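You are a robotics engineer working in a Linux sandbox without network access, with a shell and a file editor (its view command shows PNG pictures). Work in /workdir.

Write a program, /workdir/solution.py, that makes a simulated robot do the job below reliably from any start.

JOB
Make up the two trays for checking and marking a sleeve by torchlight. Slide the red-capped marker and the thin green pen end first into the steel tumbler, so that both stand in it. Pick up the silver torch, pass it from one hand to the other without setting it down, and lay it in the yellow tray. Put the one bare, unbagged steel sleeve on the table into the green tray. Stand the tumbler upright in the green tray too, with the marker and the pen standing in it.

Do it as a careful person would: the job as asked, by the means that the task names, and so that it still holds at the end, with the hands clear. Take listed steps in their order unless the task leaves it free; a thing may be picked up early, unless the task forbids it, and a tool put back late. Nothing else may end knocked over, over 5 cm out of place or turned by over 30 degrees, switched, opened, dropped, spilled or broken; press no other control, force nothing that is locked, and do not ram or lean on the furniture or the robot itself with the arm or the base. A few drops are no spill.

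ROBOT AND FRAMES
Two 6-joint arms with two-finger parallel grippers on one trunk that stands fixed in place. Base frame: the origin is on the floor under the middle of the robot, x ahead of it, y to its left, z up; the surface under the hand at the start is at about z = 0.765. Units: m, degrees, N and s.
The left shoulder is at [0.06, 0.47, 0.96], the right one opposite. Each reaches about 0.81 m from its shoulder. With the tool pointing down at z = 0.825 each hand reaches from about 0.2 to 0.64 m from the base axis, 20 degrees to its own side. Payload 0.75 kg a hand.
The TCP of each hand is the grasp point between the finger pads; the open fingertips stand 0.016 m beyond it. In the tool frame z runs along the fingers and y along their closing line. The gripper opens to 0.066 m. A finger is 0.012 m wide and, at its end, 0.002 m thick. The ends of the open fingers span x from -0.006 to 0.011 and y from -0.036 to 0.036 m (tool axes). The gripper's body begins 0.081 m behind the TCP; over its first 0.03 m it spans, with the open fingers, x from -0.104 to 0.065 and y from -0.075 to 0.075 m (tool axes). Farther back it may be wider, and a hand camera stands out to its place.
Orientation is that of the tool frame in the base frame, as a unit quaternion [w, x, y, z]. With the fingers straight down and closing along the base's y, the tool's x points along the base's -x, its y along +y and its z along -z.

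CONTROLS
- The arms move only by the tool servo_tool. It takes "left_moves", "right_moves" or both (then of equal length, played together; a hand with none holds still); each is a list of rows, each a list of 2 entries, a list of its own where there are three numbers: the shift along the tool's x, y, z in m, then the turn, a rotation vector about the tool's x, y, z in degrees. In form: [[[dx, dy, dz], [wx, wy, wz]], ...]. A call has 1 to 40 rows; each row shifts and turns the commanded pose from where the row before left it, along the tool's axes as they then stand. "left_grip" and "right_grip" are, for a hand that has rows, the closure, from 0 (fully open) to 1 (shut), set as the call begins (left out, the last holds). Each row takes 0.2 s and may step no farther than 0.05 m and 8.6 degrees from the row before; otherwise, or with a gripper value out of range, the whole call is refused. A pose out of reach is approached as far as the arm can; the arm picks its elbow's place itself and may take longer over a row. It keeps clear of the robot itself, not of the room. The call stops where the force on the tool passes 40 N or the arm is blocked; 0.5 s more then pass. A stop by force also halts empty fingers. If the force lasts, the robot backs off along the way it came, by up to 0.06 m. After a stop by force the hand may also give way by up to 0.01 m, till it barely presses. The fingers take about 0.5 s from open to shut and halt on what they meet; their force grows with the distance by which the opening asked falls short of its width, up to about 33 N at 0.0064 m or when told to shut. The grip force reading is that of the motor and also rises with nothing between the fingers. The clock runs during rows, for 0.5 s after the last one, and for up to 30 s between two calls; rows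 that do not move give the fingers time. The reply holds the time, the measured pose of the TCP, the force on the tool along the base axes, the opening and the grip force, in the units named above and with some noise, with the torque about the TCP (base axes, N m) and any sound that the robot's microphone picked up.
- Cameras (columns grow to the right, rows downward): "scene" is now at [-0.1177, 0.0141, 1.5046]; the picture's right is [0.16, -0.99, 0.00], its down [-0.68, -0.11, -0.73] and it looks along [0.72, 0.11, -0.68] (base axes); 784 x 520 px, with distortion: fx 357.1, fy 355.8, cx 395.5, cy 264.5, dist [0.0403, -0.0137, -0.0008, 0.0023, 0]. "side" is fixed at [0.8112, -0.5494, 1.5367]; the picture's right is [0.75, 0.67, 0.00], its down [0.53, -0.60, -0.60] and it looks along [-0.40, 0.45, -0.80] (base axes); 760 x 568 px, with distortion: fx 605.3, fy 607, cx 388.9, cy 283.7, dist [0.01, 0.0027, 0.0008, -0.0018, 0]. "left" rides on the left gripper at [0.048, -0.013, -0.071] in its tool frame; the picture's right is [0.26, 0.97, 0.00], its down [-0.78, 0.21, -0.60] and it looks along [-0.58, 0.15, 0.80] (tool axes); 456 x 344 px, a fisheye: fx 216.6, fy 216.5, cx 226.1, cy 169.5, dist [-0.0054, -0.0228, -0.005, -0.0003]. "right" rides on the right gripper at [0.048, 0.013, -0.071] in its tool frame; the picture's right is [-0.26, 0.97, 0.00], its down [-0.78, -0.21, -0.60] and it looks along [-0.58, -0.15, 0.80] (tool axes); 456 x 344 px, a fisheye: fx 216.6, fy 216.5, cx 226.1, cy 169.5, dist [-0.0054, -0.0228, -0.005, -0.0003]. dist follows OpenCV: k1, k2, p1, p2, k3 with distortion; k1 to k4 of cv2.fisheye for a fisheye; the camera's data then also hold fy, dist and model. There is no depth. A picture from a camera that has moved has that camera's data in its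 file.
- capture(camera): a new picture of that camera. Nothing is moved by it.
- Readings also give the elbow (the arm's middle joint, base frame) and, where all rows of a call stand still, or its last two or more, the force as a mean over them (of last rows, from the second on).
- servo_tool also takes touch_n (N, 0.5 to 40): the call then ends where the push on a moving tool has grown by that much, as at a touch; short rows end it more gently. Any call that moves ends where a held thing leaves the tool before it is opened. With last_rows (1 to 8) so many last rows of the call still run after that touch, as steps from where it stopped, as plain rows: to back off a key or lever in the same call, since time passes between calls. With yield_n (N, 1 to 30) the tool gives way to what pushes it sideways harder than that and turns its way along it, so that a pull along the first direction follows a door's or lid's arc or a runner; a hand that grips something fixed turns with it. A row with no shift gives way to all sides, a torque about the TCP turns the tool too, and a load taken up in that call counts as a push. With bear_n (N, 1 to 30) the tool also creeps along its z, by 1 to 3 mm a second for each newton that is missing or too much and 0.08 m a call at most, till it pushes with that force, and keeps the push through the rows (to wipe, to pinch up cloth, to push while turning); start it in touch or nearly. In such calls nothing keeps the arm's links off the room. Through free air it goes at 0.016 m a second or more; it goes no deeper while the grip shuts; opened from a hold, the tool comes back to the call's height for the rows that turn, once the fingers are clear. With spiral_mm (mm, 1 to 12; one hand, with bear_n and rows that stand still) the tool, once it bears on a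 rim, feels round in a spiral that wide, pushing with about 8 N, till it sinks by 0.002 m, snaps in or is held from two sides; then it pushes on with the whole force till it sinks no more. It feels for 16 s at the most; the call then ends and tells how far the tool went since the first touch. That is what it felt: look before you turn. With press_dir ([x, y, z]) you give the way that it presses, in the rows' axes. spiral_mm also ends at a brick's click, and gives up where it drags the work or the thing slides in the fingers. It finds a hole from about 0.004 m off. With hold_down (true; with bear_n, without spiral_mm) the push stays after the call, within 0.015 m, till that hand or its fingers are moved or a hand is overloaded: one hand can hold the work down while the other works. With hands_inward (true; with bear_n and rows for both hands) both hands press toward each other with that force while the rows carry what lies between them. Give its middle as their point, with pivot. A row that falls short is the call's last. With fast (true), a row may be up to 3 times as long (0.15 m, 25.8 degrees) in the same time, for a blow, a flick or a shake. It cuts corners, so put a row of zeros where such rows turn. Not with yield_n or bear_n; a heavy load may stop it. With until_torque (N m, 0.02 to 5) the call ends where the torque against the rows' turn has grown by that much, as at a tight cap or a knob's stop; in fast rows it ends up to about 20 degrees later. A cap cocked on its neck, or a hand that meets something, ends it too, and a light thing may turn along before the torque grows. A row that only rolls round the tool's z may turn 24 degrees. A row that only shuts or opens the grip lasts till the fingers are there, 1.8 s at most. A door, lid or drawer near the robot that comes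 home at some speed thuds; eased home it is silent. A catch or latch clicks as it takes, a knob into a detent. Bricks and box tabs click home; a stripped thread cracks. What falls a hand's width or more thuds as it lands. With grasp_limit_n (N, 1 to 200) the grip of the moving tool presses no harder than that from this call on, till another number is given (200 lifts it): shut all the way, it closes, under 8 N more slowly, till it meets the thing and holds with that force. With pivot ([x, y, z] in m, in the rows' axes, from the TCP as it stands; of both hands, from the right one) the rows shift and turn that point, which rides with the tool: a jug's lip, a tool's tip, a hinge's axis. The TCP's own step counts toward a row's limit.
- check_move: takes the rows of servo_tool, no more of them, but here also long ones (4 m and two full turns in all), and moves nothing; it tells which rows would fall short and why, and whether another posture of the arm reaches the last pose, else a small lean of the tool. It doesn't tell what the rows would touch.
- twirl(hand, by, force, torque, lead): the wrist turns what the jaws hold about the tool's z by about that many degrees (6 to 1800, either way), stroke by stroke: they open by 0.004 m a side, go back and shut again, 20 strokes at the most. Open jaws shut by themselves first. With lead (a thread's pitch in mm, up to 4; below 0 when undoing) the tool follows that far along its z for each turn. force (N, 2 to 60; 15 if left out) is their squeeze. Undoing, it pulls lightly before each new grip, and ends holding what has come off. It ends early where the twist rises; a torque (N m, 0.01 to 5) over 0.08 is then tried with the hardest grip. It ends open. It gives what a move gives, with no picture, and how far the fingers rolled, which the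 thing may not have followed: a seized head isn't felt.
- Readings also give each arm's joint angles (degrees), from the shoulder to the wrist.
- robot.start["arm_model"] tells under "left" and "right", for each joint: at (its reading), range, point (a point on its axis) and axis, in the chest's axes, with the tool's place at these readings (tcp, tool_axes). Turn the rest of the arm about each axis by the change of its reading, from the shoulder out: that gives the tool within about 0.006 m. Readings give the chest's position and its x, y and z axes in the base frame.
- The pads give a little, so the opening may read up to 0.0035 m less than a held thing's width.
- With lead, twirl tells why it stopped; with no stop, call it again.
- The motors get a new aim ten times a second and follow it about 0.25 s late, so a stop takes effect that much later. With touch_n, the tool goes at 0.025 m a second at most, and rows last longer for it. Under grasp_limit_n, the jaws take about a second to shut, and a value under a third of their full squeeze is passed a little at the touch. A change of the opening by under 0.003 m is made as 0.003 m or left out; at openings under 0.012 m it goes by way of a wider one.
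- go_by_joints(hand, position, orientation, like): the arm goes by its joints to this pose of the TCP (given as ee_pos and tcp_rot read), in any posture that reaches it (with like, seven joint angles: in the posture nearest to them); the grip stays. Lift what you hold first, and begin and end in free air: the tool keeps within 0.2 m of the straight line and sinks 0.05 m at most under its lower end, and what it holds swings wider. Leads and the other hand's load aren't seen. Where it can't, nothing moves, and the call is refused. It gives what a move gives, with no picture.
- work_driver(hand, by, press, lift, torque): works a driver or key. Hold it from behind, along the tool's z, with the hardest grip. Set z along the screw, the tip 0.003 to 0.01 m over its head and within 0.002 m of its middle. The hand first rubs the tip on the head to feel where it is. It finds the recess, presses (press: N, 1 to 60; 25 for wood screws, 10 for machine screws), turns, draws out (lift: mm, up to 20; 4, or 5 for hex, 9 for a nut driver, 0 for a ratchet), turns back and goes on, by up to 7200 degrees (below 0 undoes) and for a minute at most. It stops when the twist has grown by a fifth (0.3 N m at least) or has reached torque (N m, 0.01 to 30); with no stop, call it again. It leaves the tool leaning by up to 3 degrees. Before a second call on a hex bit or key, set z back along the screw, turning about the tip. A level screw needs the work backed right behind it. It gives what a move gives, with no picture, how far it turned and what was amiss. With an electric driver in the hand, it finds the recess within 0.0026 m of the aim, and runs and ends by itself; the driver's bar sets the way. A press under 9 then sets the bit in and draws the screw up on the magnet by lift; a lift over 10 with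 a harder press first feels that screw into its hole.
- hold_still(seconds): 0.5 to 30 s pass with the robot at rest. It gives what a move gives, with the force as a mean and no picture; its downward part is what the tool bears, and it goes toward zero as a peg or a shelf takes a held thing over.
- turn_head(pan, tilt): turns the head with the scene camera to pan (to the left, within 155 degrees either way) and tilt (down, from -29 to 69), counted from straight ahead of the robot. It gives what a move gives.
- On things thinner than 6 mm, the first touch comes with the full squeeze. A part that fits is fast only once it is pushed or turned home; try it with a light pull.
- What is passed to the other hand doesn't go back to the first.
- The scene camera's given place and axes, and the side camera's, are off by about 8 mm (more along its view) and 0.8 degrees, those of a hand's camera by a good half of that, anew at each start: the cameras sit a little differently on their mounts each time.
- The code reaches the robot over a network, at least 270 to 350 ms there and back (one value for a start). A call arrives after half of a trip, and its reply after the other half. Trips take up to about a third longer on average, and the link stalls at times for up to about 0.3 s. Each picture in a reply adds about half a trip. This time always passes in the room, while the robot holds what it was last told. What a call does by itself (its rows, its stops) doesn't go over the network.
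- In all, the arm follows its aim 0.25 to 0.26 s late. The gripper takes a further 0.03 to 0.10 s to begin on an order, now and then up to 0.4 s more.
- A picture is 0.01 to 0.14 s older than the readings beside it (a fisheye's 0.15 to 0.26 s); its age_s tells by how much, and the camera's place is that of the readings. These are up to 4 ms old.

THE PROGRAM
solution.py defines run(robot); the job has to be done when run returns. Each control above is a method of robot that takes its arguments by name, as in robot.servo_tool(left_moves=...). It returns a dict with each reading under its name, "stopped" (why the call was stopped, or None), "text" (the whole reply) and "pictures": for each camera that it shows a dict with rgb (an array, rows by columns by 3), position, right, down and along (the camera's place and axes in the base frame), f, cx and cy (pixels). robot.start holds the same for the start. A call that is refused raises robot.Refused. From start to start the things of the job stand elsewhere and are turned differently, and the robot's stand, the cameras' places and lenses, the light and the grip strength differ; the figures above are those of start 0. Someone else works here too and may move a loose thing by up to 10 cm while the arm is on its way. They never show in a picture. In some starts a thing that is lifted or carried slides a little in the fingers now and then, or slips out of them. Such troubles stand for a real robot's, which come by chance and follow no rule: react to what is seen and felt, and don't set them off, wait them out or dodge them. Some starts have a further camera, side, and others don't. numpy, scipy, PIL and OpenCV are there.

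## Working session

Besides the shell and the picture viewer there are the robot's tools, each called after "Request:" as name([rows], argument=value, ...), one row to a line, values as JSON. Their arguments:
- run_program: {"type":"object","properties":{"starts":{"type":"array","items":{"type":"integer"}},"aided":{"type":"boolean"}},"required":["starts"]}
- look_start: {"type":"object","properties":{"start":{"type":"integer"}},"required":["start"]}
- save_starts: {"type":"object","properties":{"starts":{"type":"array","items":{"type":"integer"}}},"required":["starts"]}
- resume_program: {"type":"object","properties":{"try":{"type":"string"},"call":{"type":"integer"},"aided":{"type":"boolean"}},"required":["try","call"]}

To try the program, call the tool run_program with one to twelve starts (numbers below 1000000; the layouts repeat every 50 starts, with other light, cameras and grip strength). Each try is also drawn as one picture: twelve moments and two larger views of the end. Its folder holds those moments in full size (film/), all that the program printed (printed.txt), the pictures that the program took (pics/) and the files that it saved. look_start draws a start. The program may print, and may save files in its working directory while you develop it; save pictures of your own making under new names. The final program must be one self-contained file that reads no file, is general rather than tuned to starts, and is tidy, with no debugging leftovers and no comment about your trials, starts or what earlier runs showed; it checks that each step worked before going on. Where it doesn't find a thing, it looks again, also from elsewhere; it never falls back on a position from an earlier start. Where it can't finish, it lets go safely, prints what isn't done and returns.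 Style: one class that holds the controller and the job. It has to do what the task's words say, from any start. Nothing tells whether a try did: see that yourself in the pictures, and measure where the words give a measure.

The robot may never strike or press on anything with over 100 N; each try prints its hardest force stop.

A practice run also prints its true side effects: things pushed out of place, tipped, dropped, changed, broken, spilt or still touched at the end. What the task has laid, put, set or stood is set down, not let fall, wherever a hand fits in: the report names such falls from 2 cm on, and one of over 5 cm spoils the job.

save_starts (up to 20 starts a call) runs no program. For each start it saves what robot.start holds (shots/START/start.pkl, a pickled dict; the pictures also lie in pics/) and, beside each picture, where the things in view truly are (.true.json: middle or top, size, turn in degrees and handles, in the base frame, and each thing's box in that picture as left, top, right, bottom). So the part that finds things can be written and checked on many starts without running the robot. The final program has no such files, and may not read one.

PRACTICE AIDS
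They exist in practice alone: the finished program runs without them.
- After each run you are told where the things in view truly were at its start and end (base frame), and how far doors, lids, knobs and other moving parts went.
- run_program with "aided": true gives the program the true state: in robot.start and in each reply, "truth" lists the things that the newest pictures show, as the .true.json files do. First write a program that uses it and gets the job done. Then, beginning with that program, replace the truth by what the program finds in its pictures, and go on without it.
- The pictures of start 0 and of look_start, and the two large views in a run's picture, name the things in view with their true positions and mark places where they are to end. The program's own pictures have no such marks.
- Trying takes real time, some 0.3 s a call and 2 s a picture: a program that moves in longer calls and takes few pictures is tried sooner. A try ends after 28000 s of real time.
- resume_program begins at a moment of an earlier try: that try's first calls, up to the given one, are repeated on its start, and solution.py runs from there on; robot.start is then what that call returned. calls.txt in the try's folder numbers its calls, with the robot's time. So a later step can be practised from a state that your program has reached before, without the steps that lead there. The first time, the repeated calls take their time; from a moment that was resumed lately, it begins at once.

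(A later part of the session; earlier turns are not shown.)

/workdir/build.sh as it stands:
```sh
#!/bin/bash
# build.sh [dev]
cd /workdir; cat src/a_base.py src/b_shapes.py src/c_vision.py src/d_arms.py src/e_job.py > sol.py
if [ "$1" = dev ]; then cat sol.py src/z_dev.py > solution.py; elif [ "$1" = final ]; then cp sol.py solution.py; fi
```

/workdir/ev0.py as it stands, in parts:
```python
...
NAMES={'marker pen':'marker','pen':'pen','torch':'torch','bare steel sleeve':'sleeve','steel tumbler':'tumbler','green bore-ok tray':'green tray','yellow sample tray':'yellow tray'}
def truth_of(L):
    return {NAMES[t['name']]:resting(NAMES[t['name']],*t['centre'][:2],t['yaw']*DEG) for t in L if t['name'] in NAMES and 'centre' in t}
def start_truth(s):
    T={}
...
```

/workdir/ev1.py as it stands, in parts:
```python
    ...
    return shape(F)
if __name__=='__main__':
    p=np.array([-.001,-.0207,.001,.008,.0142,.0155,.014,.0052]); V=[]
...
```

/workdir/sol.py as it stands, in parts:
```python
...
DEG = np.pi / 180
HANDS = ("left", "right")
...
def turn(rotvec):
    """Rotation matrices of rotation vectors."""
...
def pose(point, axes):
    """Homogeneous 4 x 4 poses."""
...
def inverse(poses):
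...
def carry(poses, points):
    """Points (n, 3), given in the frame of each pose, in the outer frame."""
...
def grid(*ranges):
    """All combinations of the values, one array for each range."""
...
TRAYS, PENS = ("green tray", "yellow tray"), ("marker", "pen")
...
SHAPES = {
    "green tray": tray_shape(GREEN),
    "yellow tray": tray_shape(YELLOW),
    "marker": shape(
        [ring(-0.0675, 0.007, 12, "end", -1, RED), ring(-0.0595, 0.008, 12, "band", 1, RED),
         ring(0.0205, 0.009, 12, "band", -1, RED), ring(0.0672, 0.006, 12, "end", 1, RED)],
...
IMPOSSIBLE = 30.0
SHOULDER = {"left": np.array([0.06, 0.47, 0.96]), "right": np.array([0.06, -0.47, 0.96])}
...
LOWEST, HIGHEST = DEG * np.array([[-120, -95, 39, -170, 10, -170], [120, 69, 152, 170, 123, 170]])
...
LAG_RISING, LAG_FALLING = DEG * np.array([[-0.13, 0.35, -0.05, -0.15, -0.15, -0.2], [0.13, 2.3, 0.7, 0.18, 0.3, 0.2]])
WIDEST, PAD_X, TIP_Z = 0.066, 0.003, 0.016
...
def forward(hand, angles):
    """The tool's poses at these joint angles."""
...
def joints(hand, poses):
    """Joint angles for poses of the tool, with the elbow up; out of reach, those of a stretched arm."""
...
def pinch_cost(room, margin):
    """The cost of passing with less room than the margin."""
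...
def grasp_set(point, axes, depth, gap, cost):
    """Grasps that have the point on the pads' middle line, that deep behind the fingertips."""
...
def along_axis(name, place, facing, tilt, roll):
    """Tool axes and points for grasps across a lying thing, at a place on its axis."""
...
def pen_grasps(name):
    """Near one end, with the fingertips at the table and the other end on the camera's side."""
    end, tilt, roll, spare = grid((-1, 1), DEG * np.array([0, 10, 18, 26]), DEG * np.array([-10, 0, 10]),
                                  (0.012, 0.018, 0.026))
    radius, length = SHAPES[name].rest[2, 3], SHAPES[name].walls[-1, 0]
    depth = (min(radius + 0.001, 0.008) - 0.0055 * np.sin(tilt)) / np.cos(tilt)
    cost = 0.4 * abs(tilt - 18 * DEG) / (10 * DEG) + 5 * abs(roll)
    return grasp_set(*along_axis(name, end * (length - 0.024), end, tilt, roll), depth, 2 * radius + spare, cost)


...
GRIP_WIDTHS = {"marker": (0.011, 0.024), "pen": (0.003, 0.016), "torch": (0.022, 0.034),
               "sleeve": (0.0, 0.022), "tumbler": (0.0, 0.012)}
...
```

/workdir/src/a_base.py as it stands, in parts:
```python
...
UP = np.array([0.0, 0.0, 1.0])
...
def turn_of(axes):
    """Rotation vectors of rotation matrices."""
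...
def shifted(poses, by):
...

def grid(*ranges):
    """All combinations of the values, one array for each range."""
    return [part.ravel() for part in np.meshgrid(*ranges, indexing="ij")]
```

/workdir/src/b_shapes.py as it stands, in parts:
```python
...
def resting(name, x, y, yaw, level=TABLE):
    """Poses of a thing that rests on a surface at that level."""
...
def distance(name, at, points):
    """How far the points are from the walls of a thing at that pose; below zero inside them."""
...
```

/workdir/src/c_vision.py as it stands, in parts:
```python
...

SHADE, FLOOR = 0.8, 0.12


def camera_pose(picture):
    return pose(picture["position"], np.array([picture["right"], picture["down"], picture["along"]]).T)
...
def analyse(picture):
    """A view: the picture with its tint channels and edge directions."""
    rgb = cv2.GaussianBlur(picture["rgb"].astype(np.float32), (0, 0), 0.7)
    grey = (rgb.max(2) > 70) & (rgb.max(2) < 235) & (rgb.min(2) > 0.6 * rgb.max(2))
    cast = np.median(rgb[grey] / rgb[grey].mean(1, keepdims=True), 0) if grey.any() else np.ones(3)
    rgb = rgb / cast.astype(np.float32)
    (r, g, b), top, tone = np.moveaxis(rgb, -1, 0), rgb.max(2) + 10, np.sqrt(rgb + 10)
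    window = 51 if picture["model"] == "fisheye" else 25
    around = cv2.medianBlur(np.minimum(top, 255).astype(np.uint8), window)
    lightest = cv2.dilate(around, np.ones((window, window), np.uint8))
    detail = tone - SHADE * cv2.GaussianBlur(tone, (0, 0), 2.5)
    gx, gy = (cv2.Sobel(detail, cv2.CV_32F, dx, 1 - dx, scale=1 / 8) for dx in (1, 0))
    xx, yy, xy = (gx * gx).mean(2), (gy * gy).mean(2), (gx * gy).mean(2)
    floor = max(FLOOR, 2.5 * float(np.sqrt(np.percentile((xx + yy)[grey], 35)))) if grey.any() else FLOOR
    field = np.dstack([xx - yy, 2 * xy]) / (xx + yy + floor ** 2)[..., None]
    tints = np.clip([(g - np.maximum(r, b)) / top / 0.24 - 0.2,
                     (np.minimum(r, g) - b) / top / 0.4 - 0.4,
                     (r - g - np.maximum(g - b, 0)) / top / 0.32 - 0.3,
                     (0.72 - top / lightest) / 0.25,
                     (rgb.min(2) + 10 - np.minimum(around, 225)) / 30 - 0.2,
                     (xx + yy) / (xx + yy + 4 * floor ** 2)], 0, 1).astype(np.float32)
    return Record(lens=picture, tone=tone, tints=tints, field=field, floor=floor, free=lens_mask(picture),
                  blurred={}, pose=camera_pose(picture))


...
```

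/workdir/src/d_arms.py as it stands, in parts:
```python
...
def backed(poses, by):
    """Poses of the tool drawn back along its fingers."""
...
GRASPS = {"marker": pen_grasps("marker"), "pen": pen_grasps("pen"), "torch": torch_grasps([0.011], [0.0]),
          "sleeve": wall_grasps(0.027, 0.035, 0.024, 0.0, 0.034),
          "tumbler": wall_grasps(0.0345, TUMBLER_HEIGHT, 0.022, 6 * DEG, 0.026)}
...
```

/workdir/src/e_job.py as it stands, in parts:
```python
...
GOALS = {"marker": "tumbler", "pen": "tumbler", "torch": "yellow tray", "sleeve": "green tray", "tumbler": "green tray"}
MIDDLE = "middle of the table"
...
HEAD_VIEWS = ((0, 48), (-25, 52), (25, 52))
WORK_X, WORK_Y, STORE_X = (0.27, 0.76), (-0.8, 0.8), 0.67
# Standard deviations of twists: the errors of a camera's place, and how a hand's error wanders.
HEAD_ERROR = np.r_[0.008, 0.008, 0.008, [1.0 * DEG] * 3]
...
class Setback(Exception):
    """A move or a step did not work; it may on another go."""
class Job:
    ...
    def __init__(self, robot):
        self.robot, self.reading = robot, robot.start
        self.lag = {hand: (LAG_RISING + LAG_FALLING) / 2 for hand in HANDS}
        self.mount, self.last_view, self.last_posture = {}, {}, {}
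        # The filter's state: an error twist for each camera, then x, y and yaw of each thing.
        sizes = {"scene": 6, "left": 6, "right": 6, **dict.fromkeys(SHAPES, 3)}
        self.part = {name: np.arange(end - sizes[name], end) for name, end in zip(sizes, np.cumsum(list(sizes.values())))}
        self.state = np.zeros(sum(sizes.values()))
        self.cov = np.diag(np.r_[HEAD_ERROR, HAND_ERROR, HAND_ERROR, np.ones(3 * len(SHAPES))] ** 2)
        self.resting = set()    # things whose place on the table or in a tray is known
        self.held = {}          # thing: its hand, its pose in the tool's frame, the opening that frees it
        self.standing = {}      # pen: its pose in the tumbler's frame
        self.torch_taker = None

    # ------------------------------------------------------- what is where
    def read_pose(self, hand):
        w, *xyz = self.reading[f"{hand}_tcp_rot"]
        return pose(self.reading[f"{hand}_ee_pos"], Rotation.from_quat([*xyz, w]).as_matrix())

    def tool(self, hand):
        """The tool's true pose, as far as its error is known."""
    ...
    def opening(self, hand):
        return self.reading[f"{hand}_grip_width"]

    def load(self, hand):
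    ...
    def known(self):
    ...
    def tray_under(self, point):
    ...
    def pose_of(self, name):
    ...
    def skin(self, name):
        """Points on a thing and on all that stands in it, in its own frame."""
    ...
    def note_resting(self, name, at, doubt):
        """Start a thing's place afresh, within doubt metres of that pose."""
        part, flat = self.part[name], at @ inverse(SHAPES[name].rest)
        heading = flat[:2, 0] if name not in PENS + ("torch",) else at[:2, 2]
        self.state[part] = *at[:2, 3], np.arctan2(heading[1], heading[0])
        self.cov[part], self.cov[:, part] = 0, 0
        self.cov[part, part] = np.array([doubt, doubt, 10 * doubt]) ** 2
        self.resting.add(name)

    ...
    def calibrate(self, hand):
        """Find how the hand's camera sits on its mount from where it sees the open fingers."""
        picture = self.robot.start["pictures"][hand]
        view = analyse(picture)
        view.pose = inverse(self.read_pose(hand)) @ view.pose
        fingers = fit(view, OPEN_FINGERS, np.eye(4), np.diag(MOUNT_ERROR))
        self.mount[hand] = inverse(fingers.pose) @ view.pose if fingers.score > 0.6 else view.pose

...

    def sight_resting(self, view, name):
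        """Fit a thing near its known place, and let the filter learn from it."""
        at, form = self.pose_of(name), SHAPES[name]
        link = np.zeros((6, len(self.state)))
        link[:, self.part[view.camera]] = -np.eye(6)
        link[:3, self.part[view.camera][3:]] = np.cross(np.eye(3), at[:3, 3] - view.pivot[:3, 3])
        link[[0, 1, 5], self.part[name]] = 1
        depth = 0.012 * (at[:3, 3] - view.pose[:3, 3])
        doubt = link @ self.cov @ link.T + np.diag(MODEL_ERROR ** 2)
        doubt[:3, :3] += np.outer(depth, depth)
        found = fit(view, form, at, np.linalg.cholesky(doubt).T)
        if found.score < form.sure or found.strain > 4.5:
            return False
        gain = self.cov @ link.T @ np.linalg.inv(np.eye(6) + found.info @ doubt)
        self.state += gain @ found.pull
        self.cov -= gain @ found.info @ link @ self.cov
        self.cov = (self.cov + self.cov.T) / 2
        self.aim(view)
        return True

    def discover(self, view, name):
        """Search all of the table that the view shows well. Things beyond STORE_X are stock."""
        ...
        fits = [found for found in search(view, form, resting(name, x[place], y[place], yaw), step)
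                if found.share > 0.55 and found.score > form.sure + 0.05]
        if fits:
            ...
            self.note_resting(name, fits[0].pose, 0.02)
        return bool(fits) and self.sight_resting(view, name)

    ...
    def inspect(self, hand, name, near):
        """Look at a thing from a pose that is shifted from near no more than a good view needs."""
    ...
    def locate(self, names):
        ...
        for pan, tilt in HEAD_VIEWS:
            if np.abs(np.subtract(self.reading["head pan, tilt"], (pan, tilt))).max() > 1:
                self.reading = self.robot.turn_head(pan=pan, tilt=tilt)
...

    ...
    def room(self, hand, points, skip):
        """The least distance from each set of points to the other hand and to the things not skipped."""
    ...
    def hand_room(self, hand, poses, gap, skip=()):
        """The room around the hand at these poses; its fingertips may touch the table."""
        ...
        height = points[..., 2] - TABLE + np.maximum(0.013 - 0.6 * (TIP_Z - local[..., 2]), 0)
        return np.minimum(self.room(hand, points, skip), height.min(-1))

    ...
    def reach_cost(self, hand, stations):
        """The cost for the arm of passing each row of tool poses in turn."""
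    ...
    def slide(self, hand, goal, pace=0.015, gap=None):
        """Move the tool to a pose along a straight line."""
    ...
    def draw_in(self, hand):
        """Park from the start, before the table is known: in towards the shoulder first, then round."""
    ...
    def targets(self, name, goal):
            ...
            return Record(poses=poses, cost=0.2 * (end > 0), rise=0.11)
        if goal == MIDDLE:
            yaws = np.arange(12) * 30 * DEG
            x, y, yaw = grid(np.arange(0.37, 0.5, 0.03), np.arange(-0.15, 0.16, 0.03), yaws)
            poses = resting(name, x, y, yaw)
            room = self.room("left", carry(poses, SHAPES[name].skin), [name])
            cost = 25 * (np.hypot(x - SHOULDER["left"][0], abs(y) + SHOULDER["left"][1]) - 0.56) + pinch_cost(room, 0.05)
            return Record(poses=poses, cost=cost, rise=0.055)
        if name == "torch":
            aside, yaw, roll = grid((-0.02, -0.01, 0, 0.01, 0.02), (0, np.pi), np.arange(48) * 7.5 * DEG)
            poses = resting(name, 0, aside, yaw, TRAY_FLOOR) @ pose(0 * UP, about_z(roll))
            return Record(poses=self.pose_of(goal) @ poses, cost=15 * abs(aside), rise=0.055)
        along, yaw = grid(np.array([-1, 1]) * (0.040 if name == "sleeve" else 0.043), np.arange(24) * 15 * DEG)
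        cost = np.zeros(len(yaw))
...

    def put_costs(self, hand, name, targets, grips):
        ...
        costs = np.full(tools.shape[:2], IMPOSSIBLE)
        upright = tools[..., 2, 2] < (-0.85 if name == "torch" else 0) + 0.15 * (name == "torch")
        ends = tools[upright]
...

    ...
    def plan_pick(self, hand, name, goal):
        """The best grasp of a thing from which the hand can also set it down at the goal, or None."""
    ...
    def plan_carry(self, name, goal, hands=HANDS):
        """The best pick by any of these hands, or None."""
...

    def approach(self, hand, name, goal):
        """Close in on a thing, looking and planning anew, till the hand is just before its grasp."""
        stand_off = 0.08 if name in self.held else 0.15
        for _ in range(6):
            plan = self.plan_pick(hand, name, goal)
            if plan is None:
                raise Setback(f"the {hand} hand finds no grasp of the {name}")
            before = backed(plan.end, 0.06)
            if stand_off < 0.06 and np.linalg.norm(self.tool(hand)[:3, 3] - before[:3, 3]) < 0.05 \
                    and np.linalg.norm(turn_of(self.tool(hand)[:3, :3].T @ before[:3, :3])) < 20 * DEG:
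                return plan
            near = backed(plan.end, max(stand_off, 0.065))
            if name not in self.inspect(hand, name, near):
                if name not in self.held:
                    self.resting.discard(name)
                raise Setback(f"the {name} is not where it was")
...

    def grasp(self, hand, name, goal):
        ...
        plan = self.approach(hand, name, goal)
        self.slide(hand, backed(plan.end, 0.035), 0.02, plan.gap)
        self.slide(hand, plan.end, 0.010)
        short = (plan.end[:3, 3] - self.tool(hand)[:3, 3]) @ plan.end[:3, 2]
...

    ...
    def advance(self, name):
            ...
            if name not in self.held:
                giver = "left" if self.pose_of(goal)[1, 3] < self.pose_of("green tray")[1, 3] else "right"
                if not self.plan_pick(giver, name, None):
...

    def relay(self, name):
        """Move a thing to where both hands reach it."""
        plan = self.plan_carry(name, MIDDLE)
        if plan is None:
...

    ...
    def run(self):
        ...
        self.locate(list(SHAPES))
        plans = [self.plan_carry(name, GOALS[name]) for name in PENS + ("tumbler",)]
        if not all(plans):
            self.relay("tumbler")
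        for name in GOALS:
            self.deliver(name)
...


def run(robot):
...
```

```bash
cd /workdir && python3 - <<'E'
import re
def sub(f,a,b,c=1):
    s=open(f).read(); assert s.count(a)>=1,(f,a); open(f,'w').write(s.replace(a,b) if c==0 else s.replace(a,b,c))
J='src/e_job.py'
sub(J,'def sight_resting(self, view, name):','def sight_resting(self, view, name, leeway=1.0):')
sub(J,'np.linalg.cholesky(doubt).T)','leeway * np.linalg.cholesky(doubt).T)')
sub(J,'return bool(fits) and self.sight_resting(view, name)','return bool(fits) and self.sight_resting(view, name, 0.1)')
sub(J,'found.score > form.sure + 0.05]','found.score > form.sure]')
sub(J,'''        part, flat = self.part[name], at @ inverse(SHAPES[name].rest)
        heading = flat[:2, 0] if name not in PENS + ("torch",) else at[:2, 2]
''','''        part, heading = self.part[name], at[:2, 2 if name in PENS + ("torch",) else 0]
''')
sub(J,'''(-0.85 if name == "torch" else 0) + 0.15 * (name == "torch")''','''(-0.7 if name == "torch" else 0)''')
sub(J,'''        return np.minimum(self.room(hand, points, skip), height.min(-1))''','''        platform = np.maximum(points[..., 0] - PLATFORM_X, points[..., 2] - PLATFORM_Z)
        return np.minimum(self.room(hand, points, skip), np.minimum(height, platform).min(-1))''')
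sub(J,'WORK_X, WORK_Y, STORE_X = (0.27, 0.76), (-0.8, 0.8), 0.67','WORK_X, WORK_Y, STORE_X = (0.27, 0.76), (-0.8, 0.8), 0.67\nPLATFORM_X, PLATFORM_Z = 0.18, 0.84')
V='src/c_vision.py'
sub(V,'SHADE, FLOOR = 0.8, 0.12\n\n\n','')
sub(V,'tone - SHADE * cv2','tone - 0.8 * cv2')
sub(V,'max(FLOOR, 2.5 * float(np.sqrt(np.percentile((xx + yy)[grey], 35)))) if grey.any() else FLOOR','max(0.12, 2.5 * float(np.sqrt(np.percentile((xx + yy)[grey], 35))) if grey.any() else 0)')
D='src/d_arms.py'
sub(D,'''    end, tilt, roll, spare = grid((-1, 1), DEG * np.array([0, 10, 18, 26]), DEG * np.array([-10, 0, 10]),
                                  (0.012, 0.018, 0.026))''','''    end, tilt, spare = grid((-1, 1), DEG * np.array([0, 10, 18, 26]), (0.012, 0.018, 0.026))''')
sub(D,''' + 5 * abs(roll)
    return grasp_set(*along_axis(name, end * (length - 0.024), end, tilt, roll)''',''' + 30 * (0.026 - spare)
    return grasp_set(*along_axis(name, end * (length - 0.024), end, tilt, 0 * tilt)''')
E
./build.sh
cat > mock.py <<'E'
from ev0 import *
import sol
class Refused(Exception): pass
class Mock:
    Refused=Refused
    def __init__(s,st):
        s.start=pickle.load(open(f'shots/{st}/start.pkl','rb')); s.T=start_truth(st); s.r={k:v for k,v in s.start.items() if k!='pictures'}; s.t=0; s.n=0; s.cmd={}; s.min={}
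    def turn_head(s,pan,tilt): s.r=dict(s.r); s.r['head pan, tilt']=[pan,tilt]; return s.r
    def servo_tool(s,**k):
        j=s.job; s.r=dict(s.r); s.n+=1
        for h in HANDS:
            if h+'_moves' not in k: continue
            rows=np.array(k[h+'_moves'],float); s.t+=.2*len(rows)+.9
            assert np.linalg.norm(rows[:,0],axis=1).max()<=.05 and np.linalg.norm(rows[:,1],axis=1).max()<=8.6,rows
            if h not in s.cmd: s.cmd[h]=forward(h,joints(h,j.read_pose(h))-(LAG_RISING+LAG_FALLING)/2)
            P=[]
            for d,w in rows: s.cmd[h]=s.cmd[h]@pose(d,turn(w*DEG)); P.append(s.cmd[h])
            q=joints(h,np.array(P))+j.lag[h]; P=forward(h,q)
            s.min['q']=min(s.min.get('q',(99,)),(round(np.minimum(q-LOWEST,HIGHEST-q).min()/DEG),int(np.minimum(q-LOWEST,HIGHEST-q).min(0).argmin()),j.now))
            if j.known() and j.free:
                n=j.load(h); room=j.hand_room(h,P,j.opening(h),[n]).min()
                if n: room=min(room,j.room(h,carry(P@j.held[n].pose,j.skin(n)),[n]).min())
                s.min['room']=min(s.min.get('room',(99,)),(round(room*1000),j.now))
            s.r[h+'_ee_pos']=P[-1][:3,3]; s.r[h+'_tcp_rot']=np.roll(Rotation.from_matrix(P[-1][:3,:3]).as_quat(),1)
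            if h+'_grip' in k:
                g=k[h+'_grip']; s.r[h+'_grip_width']=(1-g)*WIDEST if g<1 else np.mean(GRIP_WIDTHS[j.want])
        return s.r
class MJ(Job):
    now='';free=0
    def __init__(s,r): super().__init__(r); r.job=s; s.out=[]; s.looks=0
    def calibrate(s,h): s.mount[h]=inverse(s.read_pose(h))@camera_pose(s.robot.start['pictures'][h])
    def look(s,camera,wanted=None):
        s.looks+=1
        if camera=='scene':
            for n in SHAPES:
                if n not in s.known(): s.note_resting(n,s.robot.T[n],.01)
        return set(s.known())
    def travel(s,*a,**k): s.free=1; super().travel(*a,**k); s.free=0
    def grasp(s,h,n,g): s.want=n; s.now=n; return super().grasp(h,n,g)
    def approach(s,h,n,g):
        p=super().approach(h,n,g); s.out.append(f"{h[0].upper()}:{n[:4]}{'>M' if g==MIDDLE else ''} {p.cost:.1f}"); return p
    def release(s,n,g): s.robot.T[n]=s.pose_of(n); super().release(n,g)
if __name__=='__main__':
  import traceback
  for st in eval(sys.argv[1]):
    r=Mock(st); j=MJ(r); t0=time.time()
    sol.print=lambda *a: j.out.append(' '.join(map(str,a)))
    try: j.run()
    except Exception: j.out.append(traceback.format_exc()[-500:])
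    print(st,' | '.join(j.out).replace('Not done: []',''),r.min,f'n{r.n} l{j.looks} T{r.t:.0f} cpu{time.time()-t0:.0f}',flush=True)
E
timeout 550 python3 mock.py "[0,1,2]"
```

```text
0 R:tumb>M 6.6 | R:mark 0.4 | R:pen 2.6 | L:torc 0.2 | R:torc 1.9 | R:slee>M 3.1 | R:slee>M 3.2 | R:slee>M 3.2 | R:slee>M 3.2 | R:slee>M 3.2 | R:slee>M 3.2 | L:tumb 1.1 | Not done: ['sleeve'] {'q': (3, 2, 'pen'), 'room': (4, 'pen')} n155 l45 T384 cpu13
1 R:mark 4.8 | Setback: the right hand does not get settled before the pen. | Setback: the right hand does not get settled before the pen. | Setback: the right hand does not get settled before the pen. | Setback: the right hand does not get settled before the pen. | Setback: the right hand does not get settled before the pen. | Setback: the right hand does not get settled before the pen. | L:torc 0.2 | Setback: the right hand does not get settled before the torch. | Setback: the right hand does not get settled before the torch. | Setback: the right hand does not get settled before the torch. | Setback: the right hand does not get settled before the torch. | R:torc 3.7 | L:slee 1.0 | L:tumb 1.4 | Not done: ['pen'] {'q': (3, 2, 'marker'), 'room': (24, 'torch')} n160 l93 T353 cpu13
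2 L:tumb>M 4.7 | R:mark 1.0 | R:pen 2.5 | L:torc 0.1 | R:torc 4.9 | L:slee 2.2 | L:tumb 0.4 |  {'q': (9, 1, 'pen'), 'room': (2, 'pen')} n98 l32 T273 cpu5
```

```bash
cd /workdir && cat > ed.py <<'E'
def sub(f,a,b,c=1):
    f={'A':'src/a_base.py','B':'src/b_shapes.py','V':'src/c_vision.py','D':'src/d_arms.py','J':'src/e_job.py','Z':'src/z_dev.py'}.get(f,f)
    s=open(f).read(); assert s.count(a)>=1,(f,a); assert c==0 or s.count(a)==1,('many',a); open(f,'w').write(s.replace(a,b))
def cut(f,start,end,new):
    f={'A':'src/a_base.py','B':'src/b_shapes.py','V':'src/c_vision.py','D':'src/d_arms.py','J':'src/e_job.py','Z':'src/z_dev.py'}.get(f,f)
    s=open(f).read(); assert s.count(start)==1,(start,s.count(start)); i=s.index(start); j=s.index(end,i+len(start)) if end else len(s); open(f,'w').write(s[:i]+new+s[j:])
E
python3 - <<'E'
from ed import *
cut('J','    def approach(','    def grasp(','''    def approach(self, hand, name, goal):
        """Close in on a thing, looking and planning anew, till a close look leaves the grasp as planned."""
        plan = self.plan_pick(hand, name, goal)
        for stand_off in (0.15, 0.065, 0.065, 0.065, 0.065)[name in self.held:]:
            if plan and name not in self.inspect(hand, name, backed(plan.end, stand_off)):
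                self.resting.discard(name)
                raise Setback(f"the {name} is not where it was")
            earlier, plan = plan, self.plan_pick(hand, name, goal)
            if plan is None:
                raise Setback(f"the {hand} hand finds no grasp of the {name}")
            if stand_off < 0.1 and alike(earlier.end, plan.end, 0.03, 25 * DEG):
                return plan
        raise Setback(f"the {hand} hand does not get settled before the {name}")

''')
sub('J','''        self.slide(hand, backed(plan.end, 0.035), 0.02, plan.gap)
''','''        if not alike(self.tool(hand), backed(plan.end, 0.06), 0.03, 25 * DEG):
            self.travel(hand, backed(plan.end, 0.06))
        self.slide(hand, backed(plan.end, 0.035), 0.02, plan.gap)
''')
sub('A','def grid(','''def alike(a, b, apart, angle):
    """Whether two poses differ by less than that distance and that angle."""
    return np.linalg.norm((a - b)[:3, 3]) < apart and np.linalg.norm(turn_of(a[:3, :3].T @ b[:3, :3])) < angle


def grid(''')
E
./build.sh; cat > t.py <<'E'
from mock import *
r=Mock(0); j=MJ(r)
class Stop(Exception): pass
def relay(n,o=j.relay):
    if n=='sleeve' and 'once' in j.__dict__: raise Stop
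    if n=='sleeve': j.once=1
    o(n)
j.relay=relay
try: j.run()
except Stop: pass
for n in j.known(): print(n,j.pose_of(n)[:3,3].round(3).tolist())
h='left';g=GRASPS['sleeve']; ends=j.pose_of('sleeve')@g.poses
st=np.stack([backed(ends, by) for by in (0.07, 0.03, 0.012, 0)] + [shifted(ends, 0.05 * UP)], 1)
c=j.reach_cost(h,st); rm=j.hand_room(h,st[:,:4],g.gap[:,None]).min(1)
i=np.argsort(c)[:20]; print(c[i],rm[i]*1000)
print(j.plan_pick(h,'sleeve',None))
E
python3 t.py
```

```text
green tray [0.56, 0.12, 0.765]
yellow tray [0.565, -0.316, 0.765]
marker [0.368, 0.001, 0.834]
tumbler [0.37, -0.0, 0.765]
torch [0.565, -0.316, 0.786]
sleeve [0.37, -0.09, 0.765]
pen [0.384, -0.002, 0.835]
[0.04 0.04 0.04 0.04 0.04 0.04 0.04 0.04 0.06 0.06 0.07 0.08 0.08 0.08 0.09 0.09 0.09 0.1  0.11 0.12] [-2.33 -2.59 -2.65 -2.79 -2.94 -3.43 -1.73 -3.58 -1.19 -1.8  -3.02 -2.48 -3.06 -1.27 -3.21 -2.55 -1.59 -3.44 -3.69 -3.28]
None
```

```bash
cd /workdir && cat > t.py <<'E'
from mock import *
f=lambda p: f'{p.cost:4.1f}' if p else '   -'
for st in range(40):
    r=Mock(st); j=MJ(r)
    for h in HANDS: j.draw_in(h)
    j.look('scene'); j.detour=lambda h,p:0
    out=[]
    for n in GOALS:
        out.append(n[:4]+' '+' '.join(f(j.plan_pick(h,n,GOALS[n] if (n,h)!=('torch','left') else None)) for h in HANDS))
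        if n!='tumbler': j.resting.discard(n)
    print(f'{st:2d}',' | '.join(out),'| mid',f(j.plan_carry('tumbler',MIDDLE)),j.pose_of('tumbler')[:2,3],j.pose_of('green tray')[:2,3],flush=True)
E
python3 t.py
```

```text
 0 mark    -  0.5 | pen    -  0.3 | torc  0.1  5.2 | slee  4.1    - | tumb    -    - | mid  4.5 [ 0.65 -0.09] [0.56 0.12]
 1 mark    -  4.6 | pen    -  0.2 | torc  0.1    - | slee  0.6    - | tumb  1.2    - | mid  1.3 [0.53 0.05] [0.56 0.22]
 2 mark    -    - | pen  0.8    - | torc  0.1    - | slee  1.7    - | tumb  2.3    - | mid  2.4 [0.61 0.12] [0.61 0.27]
 3 mark    -  0.3 | pen    -  0.4 | torc  0.0    - | slee  3.6    - | tumb    -    - | mid  2.5 [ 0.6  -0.09] [0.56 0.12]
 4 mark    -  0.5 | pen  2.6  0.3 | torc  0.1    - | slee  0.6    - | tumb  2.5    - | mid  2.5 [0.56 0.04] [0.56 0.22]
 5 mark  2.5  2.2 | pen    -  0.7 | torc  0.1    - | slee  2.7    - | tumb  3.9    - | mid  3.9 [0.61 0.06] [0.56 0.22]
 6 mark    -  0.5 | pen  1.2  0.6 | torc  0.1    - | slee  0.8    - | tumb  0.5    - | mid  0.6 [0.46 0.01] [0.56 0.21]
 7 mark    -  0.4 | pen    -  0.6 | torc  0.6    - | slee  2.5    - | tumb    -    - | mid  4.0 [ 0.61 -0.06] [0.56 0.22]
 8 mark    -  0.6 | pen  2.2  0.2 | torc  0.1    - | slee  1.1    - | tumb  2.3    - | mid  2.4 [0.52 0.  ] [0.54 0.16]
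 9 mark    -  2.6 | pen    -  0.6 | torc  0.1    - | slee  0.9    - | tumb  1.1    - | mid  1.2 [0.55 0.08] [0.58 0.25]
10 mark    -  0.4 | pen    -  0.3 | torc  0.1    - | slee  3.8    - | tumb  1.2    - | mid  1.3 [0.52 0.05] [0.56 0.22]
11 mark    -  0.5 | pen  0.5  0.5 | torc  0.1    - | slee  0.3    - | tumb  1.9    - | mid  2.0 [0.55 0.04] [0.54 0.24]
12 mark    -  1.9 | pen    -  0.7 | torc  0.1    - | slee  0.8    - | tumb  4.4    - | mid  4.5 [0.61 0.04] [0.56 0.22]
13 mark  1.6  1.1 | pen    -  0.4 | torc  0.1    - | slee  0.3    - | tumb  1.0    - | mid  1.0 [0.55 0.09] [0.56 0.27]
14 mark    -  1.2 | pen    -  0.3 | torc  0.1    - | slee  0.6    - | tumb  4.0    - | mid  4.0 [0.58 0.01] [0.56 0.22]
15 mark    -  1.8 | pen  1.9  0.3 | torc  0.1    - | slee  0.5    - | tumb  3.0    - | mid  3.1 [0.58 0.04] [0.55 0.22]
16 mark    -  1.6 | pen    -  0.4 | torc  0.1  3.4 | slee  1.4    - | tumb  4.2    - | mid  4.3 [0.59 0.02] [0.56 0.22]
17 mark    -  1.3 | pen    -  0.4 | torc  0.1    - | slee  0.4    - | tumb  2.5    - | mid  2.6 [0.58 0.06] [0.55 0.24]
18 mark    -  1.4 | pen  1.4  2.1 | torc  0.1    - | slee  0.6    - | tumb  4.0    - | mid  4.1 [0.6  0.04] [0.56 0.22]
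19 mark    -  0.4 | pen    -  0.2 | torc  0.1    - | slee  2.7    - | tumb  4.1    - | mid  2.2 [ 0.54 -0.03] [0.59 0.17]
20 mark    -  0.6 | pen    -  0.6 | torc  0.1    - | slee  1.1    - | tumb    -    - | mid  4.9 [ 0.6  -0.01] [0.56 0.22]
21 mark    -  0.5 | pen    -  0.3 | torc  0.0    - | slee    -    - | tumb    -    - | mid  4.6 [ 0.64 -0.07] [0.6  0.12]
22 mark  1.1  0.7 | pen    -  0.3 | torc  0.1    - | slee  0.3    - | tumb  3.9    - | mid  4.0 [0.57 0.  ] [0.55 0.23]
23 mark  4.0  0.4 | pen    -  0.7 | torc  0.1    - | slee  1.0    - | tumb    -    - | mid  3.1 [ 0.58 -0.04] [0.56 0.22]Traceback (most recent call last):
  File "/workdir/t.py", line 6, in <module>
    j.look('scene'); j.detour=lambda h,p:0
    ~~~~~~^^^^^^^^^
  File "/workdir/mock.py", line 36, in look
    if n not in s.known(): s.note_resting(n,s.robot.T[n],.01)
                                            ~~~~~~~~~^^^
KeyError: 'green tray'
```

```bash
cd /workdir && cat > t2.py <<'E'
from ev0 import *
for s in range(40):
    T=start_truth(s); m=[n for n in SHAPES if n not in T]
    if m: print(s,m,[ (t['name'],t.get('top'),t.get('yaw')) for c in('scene','left','right','side') for t in json.load(open(f'shots/{s}/pics/000_{c}.true.json'))['things'] if 'top' in t])
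E
python3 t2.py; ls runs; ls runs/008*/ | head -20
```

```text
24 ['green tray', 'yellow tray'] [('tumbler', [0.603, 0.03, 0.769], 98.0), ('yellow sample tray', [0.62, -0.2, 0.767], 90.0), ('green bore-ok tray', [0.599, 0.193, 0.767], -102.0), ('tumbler', [0.603, 0.03, 0.769], 98.0), ('yellow sample tray', [0.62, -0.2, 0.767], 90.0), ('green bore-ok tray', [0.599, 0.193, 0.767], -102.0), ('tumbler', [0.603, 0.03, 0.769], 98.0), ('yellow sample tray', [0.62, -0.2, 0.767], 90.0), ('green bore-ok tray', [0.599, 0.193, 0.767], -102.0), ('tumbler', [0.603, 0.03, 0.769], 98.0), ('yellow sample tray', [0.62, -0.2, 0.767], 90.0), ('green bore-ok tray', [0.599, 0.193, 0.767], -102.0)]
39 ['yellow tray'] [('tumbler', [0.626, 0.213, 0.769], -57.0), ('yellow sample tray', [0.57, 0.0, 0.767], 90.0), ('green bore-ok tray', [0.56, 0.42, 0.767], 90.0), ('tumbler', [0.626, 0.213, 0.769], -57.0), ('yellow sample tray', [0.57, 0.0, 0.767], 90.0), ('green bore-ok tray', [0.56, 0.42, 0.767], 90.0), ('tumbler', [0.626, 0.213, 0.769], -57.0), ('yellow sample tray', [0.57, 0.0, 0.767], 90.0), ('green bore-ok tray', [0.56, 0.42, 0.767], 90.0), ('tumbler', [0.626, 0.213, 0.769], -57.0), ('yellow sample tray', [0.57, 0.0, 0.767], 90.0), ('green bore-ok tray', [0.56, 0.42, 0.767], 90.0)]
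003_start0
004_start0
004_start1
004_start6
005_start6
006_start36
007_start0
007_start39
008_start51
008_start52
008_start53
008_start54
008_start55
008_start56
008_start57
008_start58
008_start59
008_start60
008_start61
008_start62
runs/008_start51/:
calls.txt
film
film.png
log.txt
pics
printed.txt
rec.pkl
solution.py

runs/008_start52/:
calls.txt
film
film.png
log.txt
pics
printed.txt
rec.pkl
solution.py
```

```bash
cd /workdir && python3 - <<'E'
from ed import *
sub('ev0.py',"""    return {NAMES[t['name']]:resting(NAMES[t['name']],*t['centre'][:2],t['yaw']*DEG) for t in L if t['name'] in NAMES and 'centre' in t}""","""    return {NAMES[t['name']]:resting(NAMES[t['name']],*(t.get('centre') or t['top'])[:2],t['yaw']*DEG) for t in L if t['name'] in NAMES}""")
E
sed -i 's/range(40)/range(24,40)/' t.py; python3 t.py
```

```text
24 mark    -  1.0 | pen    -  0.4 | torc  0.1    - | slee  3.4    - | tumb  4.2    - | mid  4.3 [0.6  0.03] [0.6  0.19]
25 mark  0.5    - | pen  0.4    - | torc  0.1    - | slee  0.4    - | tumb  2.8    - | mid  2.9 [0.65 0.15] [0.56 0.32]
26 mark    -  0.8 | pen    -  0.3 | torc  0.1  3.2 | slee  1.0    - | tumb  3.5    - | mid  3.5 [0.58 0.02] [0.51 0.2 ]
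27 mark    -  1.9 | pen  0.6  0.4 | torc  0.1    - | slee  0.4    - | tumb  2.7    - | mid  2.8 [0.58 0.05] [0.55 0.22]
28 mark    -  0.4 | pen    -  0.2 | torc  0.1  5.2 | slee  6.0    - | tumb    -    - | mid  3.5 [ 0.62 -0.08] [0.61 0.17]
29 mark  4.0  0.9 | pen    -  0.4 | torc  0.1  5.4 | slee  2.8    - | tumb  4.9    - | mid  1.6 [ 0.54 -0.05] [0.54 0.14]
30 mark    -  0.5 | pen  2.3  0.4 | torc  0.1    - | slee  0.6    - | tumb  1.8    - | mid  1.9 [0.54 0.03] [0.56 0.22]
31 mark    -  2.1 | pen    -  0.2 | torc  0.7  1.1 | slee    -  3.7 | tumb    -  0.4 | mid  0.4 [ 0.63 -0.31] [ 0.53 -0.06]
32 mark    -  0.7 | pen    -  0.5 | torc  0.0  1.8 | slee  4.8    - | tumb    -    - | mid  4.2 [ 0.65 -0.1 ] [0.56 0.12]
33 mark    -    - | pen  0.8    - | torc  0.1    - | slee  0.4    - | tumb  1.2    - | mid  1.3 [0.65 0.25] [0.56 0.42]
34 mark    -  0.5 | pen    -  0.3 | torc  0.1    - | slee  6.5    - | tumb  0.9    - | mid  1.0 [0.52 0.06] [0.53 0.24]
35 mark    -  0.2 | pen    -  0.4 | torc  0.1    - | slee  1.6    - | tumb  5.1    - | mid  0.9 [ 0.53 -0.07] [0.56 0.17]
36 mark    -  2.4 | pen    -  0.3 | torc  0.1    - | slee  0.8    - | tumb  1.5    - | mid  1.5 [ 0.49 -0.  ] [0.55 0.2 ]
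37 mark    -  0.5 | pen  1.7  0.6 | torc  0.1    - | slee  1.2    - | tumb  4.2    - | mid  3.9 [ 0.57 -0.01] [0.55 0.17]
38 mark  3.4    - | pen  0.6    - | torc  0.1    - | slee  0.3    - | tumb  3.6    - | mid  3.7 [0.64 0.11] [0.56 0.32]
39 mark  1.1    - | pen  0.4    - | torc  3.6    - | slee  0.4    - | tumb  1.2    - | mid  1.2 [0.63 0.21] [0.56 0.42]
```

```bash
cd /workdir && python3 - <<'E'
from ed import *
cut('J','''        if goal == MIDDLE:
            yaws''','''        if name == "torch":
            aside''','''        if goal == MIDDLE:
            x, y, yaw = grid(np.arange(0.38, 0.52, 0.025), np.arange(-6, 7) * 0.025, np.arange(12) * 30 * DEG)
            poses = resting(name, x, y, yaw)
            points = carry(poses, SHAPES[name].skin)
            cost = 25 * (np.hypot(x - SHOULDER["left"][0], abs(y) + SHOULDER["left"][1]) - 0.56)
            for thing in self.resting - {name}:
                margin = 0.11 if thing == "tumbler" else 0.05
                cost += pinch_cost(distance(thing, self.pose_of(thing), points).min(1), margin)
            cost += IMPOSSIBLE * np.array([self.tray_under(at[:3, 3]) is not None for at in poses])
            best = np.argsort(cost)[:240]
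            return Record(poses=poses[best], cost=cost[best], rise=0.055)
''')
sub('J','''"left" if self.pose_of(goal)[1, 3] < self.pose_of("green tray")[1, 3] else "right"''','''"left" if self.pose_of(name)[1, 3] > self.pose_of(goal)[1, 3] else "right"''')
sub('J','''        plans = [self.plan_carry(name, GOALS[name]) for name in PENS + ("tumbler",)]
        if not all(plans):
            self.relay("tumbler")
''','')
sub('J','''        """Move a thing to where both hands reach it."""
''','''        """Move a thing to where both hands reach it, or the tumbler if a pen lies there already."""
        if name in PENS and name in self.relayed:
            name = "tumbler"
        self.relayed.add(name)
''')
sub('J','''        self.torch_taker = None
''','''        self.relayed = set()
        self.torch_taker = None
''')
E
./build.sh; (timeout 570 python3 mock.py "range(0,20)" > m1.txt &  timeout 570 python3 mock.py "range(20,40)" > m2.txt; wait); cat m1.txt m2.txt | cut -c1-330
```

```text
0 R:mark 0.6 | R:pen 3.3 | L:torc 0.1 | R:torc 3.0 | L:slee 4.2 | R:tumb>M 7.2 | L:tumb 0.4 |  {'q': (10, 2, 'tumbler'), 'room': (3, 'tumbler')} n102 l32 T278 cpu6
1 R:mark 4.8 | R:pen 2.9 | L:torc 0.2 | R:torc 3.0 | L:slee 1.0 | L:tumb 1.4 |  {'q': (3, 2, 'marker'), 'room': (5, 'tumbler')} n88 l29 T235 cpu5
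2 R:mark>M 2.6 | L:mark 2.4 | L:pen 3.5 | L:torc 0.1 | R:torc 4.8 | L:slee 1.9 | L:tumb 2.7 |  {'q': (0, 5, 'marker'), 'room': (5, 'tumbler')} n102 l32 T271 cpu5
3 R:mark 0.4 | R:pen 3.1 | Setback: neither hand can take the torch. | L:torc 0.2 | R:torc 2.0 | L:slee 3.8 | R:tumb>M 5.2 | L:tumb 0.4 |  {'q': (4, 1, 'pen'), 'room': (4, 'torch')} n107 l32 T283 cpu5
4 R:mark 0.6 | R:pen 3.3 | L:torc 0.2 | R:torc 3.1 | L:slee 1.0 | L:tumb 2.8 |  {'q': (8, 2, 'sleeve'), 'room': (1, 'torch')} n88 l29 T238 cpu3
5 R:mark 2.3 | R:pen 5.7 | L:torc 0.1 | R:torc 3.2 | L:slee 2.9 | L:tumb 4.1 |  {'q': (3, 2, 'pen'), 'room': (11, 'pen')} n87 l29 T238 cpu3
6 R:mark 0.7 | R:pen 3.5 | L:torc 0.2 | R:torc 1.8 | L:slee 0.9 | L:tumb 2.1 |  {'q': (1, 1, 'pen'), 'room': (3, 'pen')} n91 l30 T246 cpu4
7 R:mark 0.6 | R:pen 3.2 | L:torc 0.8 | R:torc 1.8 | L:slee 2.7 | R:tumb>M 7.2 | L:tumb 1.1 |  {'q': (9, 1, 'marker'), 'room': (5, 'tumbler')} n106 l32 T293 cpu4
8 R:mark 0.8 | R:pen 2.8 | L:torc 0.2 | R:torc 2.0 | L:slee 1.3 | L:tumb 2.6 |  {'q': (10, 5, 'pen'), 'room': (4, 'torch')} n90 l29 T245 cpu4
9 R:mark 2.7 | R:pen 3.7 | L:torc 0.1 | R:torc 3.7 | L:slee 1.0 | L:tumb 1.3 |  {'q': (6, 1, 'marker'), 'room': (5, 'tumbler')} n91 l29 T245 cpu3
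10 R:mark 0.7 | R:pen 2.9 | L:torc 0.2 | R:torc 1.9 | L:slee 4.1 | L:tumb 1.4 |  {'q': (4, 2, 'sleeve'), 'room': (5, 'tumbler')} n90 l29 T242 cpu4
11 R:mark 0.7 | R:pen 3.6 | L:torc 0.2 | R:torc 1.9 | L:slee 0.5 | L:tumb 2.6 |  {'q': (5, 1, 'pen'), 'room': (2, 'torch')} n90 l29 T243 cpu4
12 R:mark 2.0 | R:pen 5.5 | L:torc 0.1 | R:torc 3.1 | L:slee 1.0 | L:tumb 4.7 |  {'q': (7, 1, 'marker'), 'room': (1, 'torch')} n89 l29 T247 cpu3
13 R:mark 1.2 | R:pen 5.0 | L:torc 0.2 | R:torc 2.1 | L:slee 0.5 | L:tumb 1.3 |  {'q': (9, 1, 'marker'), 'room': (7, 'tumbler')} n92 l29 T243 cpu3
14 R:mark 1.3 | R:pen 2.8 | L:torc 0.1 | R:torc 3.3 | L:slee 0.7 | L:tumb 5.2 |  {'q': (6, 1, 'pen'), 'room': (-1, 'torch')} n87 l29 T243 cpu3
15 R:mark 2.0 | R:pen 3.2 | L:torc 0.2 | R:torc 1.9 | L:slee 0.6 | L:tumb 3.3 |  {'q': (4, 2, 'tumbler'), 'room': (-1, 'torch')} n87 l29 T233 cpu3
16 R:mark 1.8 | R:pen 4.6 | L:torc 0.1 | R:torc 3.0 | L:slee 1.6 | L:tumb 4.5 |  {'q': (6, 1, 'pen'), 'room': (9, 'pen')} n88 l29 T242 cpu3
17 R:mark 1.6 | R:pen 4.9 | L:torc 0.2 | R:torc 3.0 | L:slee 0.6 | L:tumb 2.7 |  {'q': (3, 2, 'tumbler'), 'room': (6, 'tumbler')} n89 l29 T239 cpu5
18 R:mark 1.6 | R:pen 5.7 | L:torc 0.2 | R:torc 1.8 | L:slee 0.7 | L:tumb 4.7 |  {'q': (4, 1, 'marker'), 'room': (1, 'torch')} n90 l29 T249 cpu4
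19 R:mark 0.5 | R:pen 2.6 | L:torc 0.1 | R:torc 4.1 | L:slee 2.8 | L:tumb 5.4 |  {'q': (9, 1, 'marker'), 'room': (10, 'pen')} n87 l29 T236 cpu3
20 R:mark 0.7 | R:pen 3.8 | L:torc 0.2 | R:torc 1.9 | L:slee 1.2 | R:tumb>M 6.3 | L:tumb 0.3 |  {'q': (5, 2, 'tumbler'), 'room': (7, 'tumbler')} n105 l32 T281 cpu6
21 R:mark 0.6 | R:pen 3.4 | L:torc 0.1 | R:torc 4.1 | R:slee>M 0.7 | R:slee>M 0.8 | R:slee>M 0.8 | R:slee>M 0.8 | R:slee>M 0.8 | R:slee>M 0.8 | R:tumb>M 8.0 | L:tumb 3.4 | Not done: ['sleeve'] {'q': (2, 2, 'marker'), 'room': (4, 'tumbler')} n164 l45 T378 cpu15
22 R:mark 0.8 | R:pen 3.1 | L:torc 0.2 | R:torc 1.8 | L:slee 0.4 | L:tumb 4.3 |  {'q': (8, 1, 'pen'), 'room': (10, 'pen')} n88 l30 T242 cpu4
23 R:mark 0.5 | R:pen 3.9 | L:torc 0.2 | R:torc 1.8 | L:slee 1.1 | R:tumb>M 6.0 | L:tumb 0.3 |  {'q': (5, 1, 'pen'), 'room': (2, 'torch')} n105 l32 T280 cpu5
24 R:mark 1.2 | R:pen 4.8 | L:torc 0.1 | R:torc 4.1 | L:slee 3.5 | L:tumb 4.5 |  {'q': (1, 2, 'pen'), 'room': (11, 'pen')} n88 l29 T235 cpu4
25 L:mark 0.6 | L:pen 2.9 | L:torc 0.2 | R:torc 1.8 | L:slee 0.4 | L:tumb 3.8 |  {'q': (5, 2, 'tumbler'), 'room': (-2, 'torch')} n87 l30 T227 cpu3
26 R:mark 1.1 | R:pen 3.3 | L:torc 0.2 | R:torc 3.1 | L:slee 1.1 | L:tumb 3.9 |  {'q': (4, 1, 'pen'), 'room': (1, 'torch')} n87 l29 T246 cpu3
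27 R:mark 2.0 | R:pen 3.5 | L:torc 0.2 | R:torc 3.1 | L:slee 0.5 | L:tumb 3.4 |  {'q': (6, 5, 'pen'), 'room': (1, 'torch')} n87 l29 T241 cpu3
28 R:mark 0.5 | R:pen 2.8 | L:torc 0.1 | R:torc 3.3 | L:slee 6.1 | R:tumb>M 6.5 | L:tumb 0.8 |  {'q': (4, 2, 'tumbler'), 'room': (7, 'tumbler')} n102 l32 T277 cpu4
29 R:mark 1.0 | R:pen 3.0 | L:torc 0.2 | R:torc 3.0 | L:slee 3.0 | L:tumb 6.2 |  {'q': (1, 2, 'marker'), 'room': (9, 'pen')} n88 l29 T242 cpu3
30 R:mark 0.6 | R:pen 3.4 | L:torc 0.2 | R:torc 3.0 | L:slee 0.7 | L:tumb 3.4 |  {'q': (5, 1, 'pen'), 'room': (5, 'pen')} n87 l29 T234 cpu4
31 R:mark 2.2 | R:pen 2.4 | L:torc 0.8 | R:torc 1.8 | R:slee 3.9 | R:tumb 2.7 |  {'q': (-5, 2, ''), 'room': (5, 'tumbler')} n88 l29 T241 cpu4
32 R:mark 0.8 | R:pen 3.2 | L:torc 0.1 | R:torc 3.4 | L:slee 5.1 | R:tumb>M 7.4 | L:tumb 0.5 |  {'q': (4, 2, 'sleeve'), 'room': (6, 'tumbler')} n103 l32 T277 cpu4
33 R:mark>M 4.6 | L:tumb>M 4.5 | L:mark 0.5 | L:pen 5.6 | L:torc 0.2 | R:torc 7.2 | L:slee 0.5 | L:tumb 0.5 |  {'q': (3, 2, 'marker'), 'room': (4, 'pen')} n114 l35 T304 cpu6
34 R:mark 0.7 | R:pen 2.9 | L:torc 0.2 | R:torc 1.8 | R:slee>M 3.3 | L:slee 0.6 | L:tumb 1.3 |  {'q': (4, 1, 'pen'), 'room': (5, 'pen')} n105 l32 T274 cpu5
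35 R:mark 0.3 | R:pen 2.9 | L:torc 0.1 | R:torc 3.0 | L:slee 1.8 | L:tumb 6.8 |  {'q': (3, 2, 'tumbler'), 'room': (2, 'torch')} n88 l29 T238 cpu4
36 R:mark 2.5 | R:pen 2.6 | L:torc 0.2 | R:torc 3.0 | L:slee 1.0 | L:tumb 4.0 |  {'q': (5, 2, 'sleeve'), 'room': (5, 'pen')} n89 l29 T238 cpu4
37 R:mark 0.7 | R:pen 3.7 | L:torc 0.2 | R:torc 1.8 | L:slee 1.4 | L:tumb 5.0 |  {'q': (10, 2, 'tumbler'), 'room': (2, 'torch')} n90 l29 T244 cpu4
38 L:mark 3.5 | L:pen 3.6 | L:torc 0.2 | R:torc 3.8 | L:slee 0.4 | L:tumb 4.6 |  {'q': (1, 2, 'tumbler'), 'room': (5, 'tumbler')} n87 l30 T239 cpu3
39 L:mark 1.2 | L:pen 2.9 | L:torc 3.8 | R:torc 5.6 | L:slee 0.4 | L:tumb 2.3 |  {'q': (4, 1, 'torch'), 'room': (5, 'tumbler')} n90 l30 T246 cpu4
```

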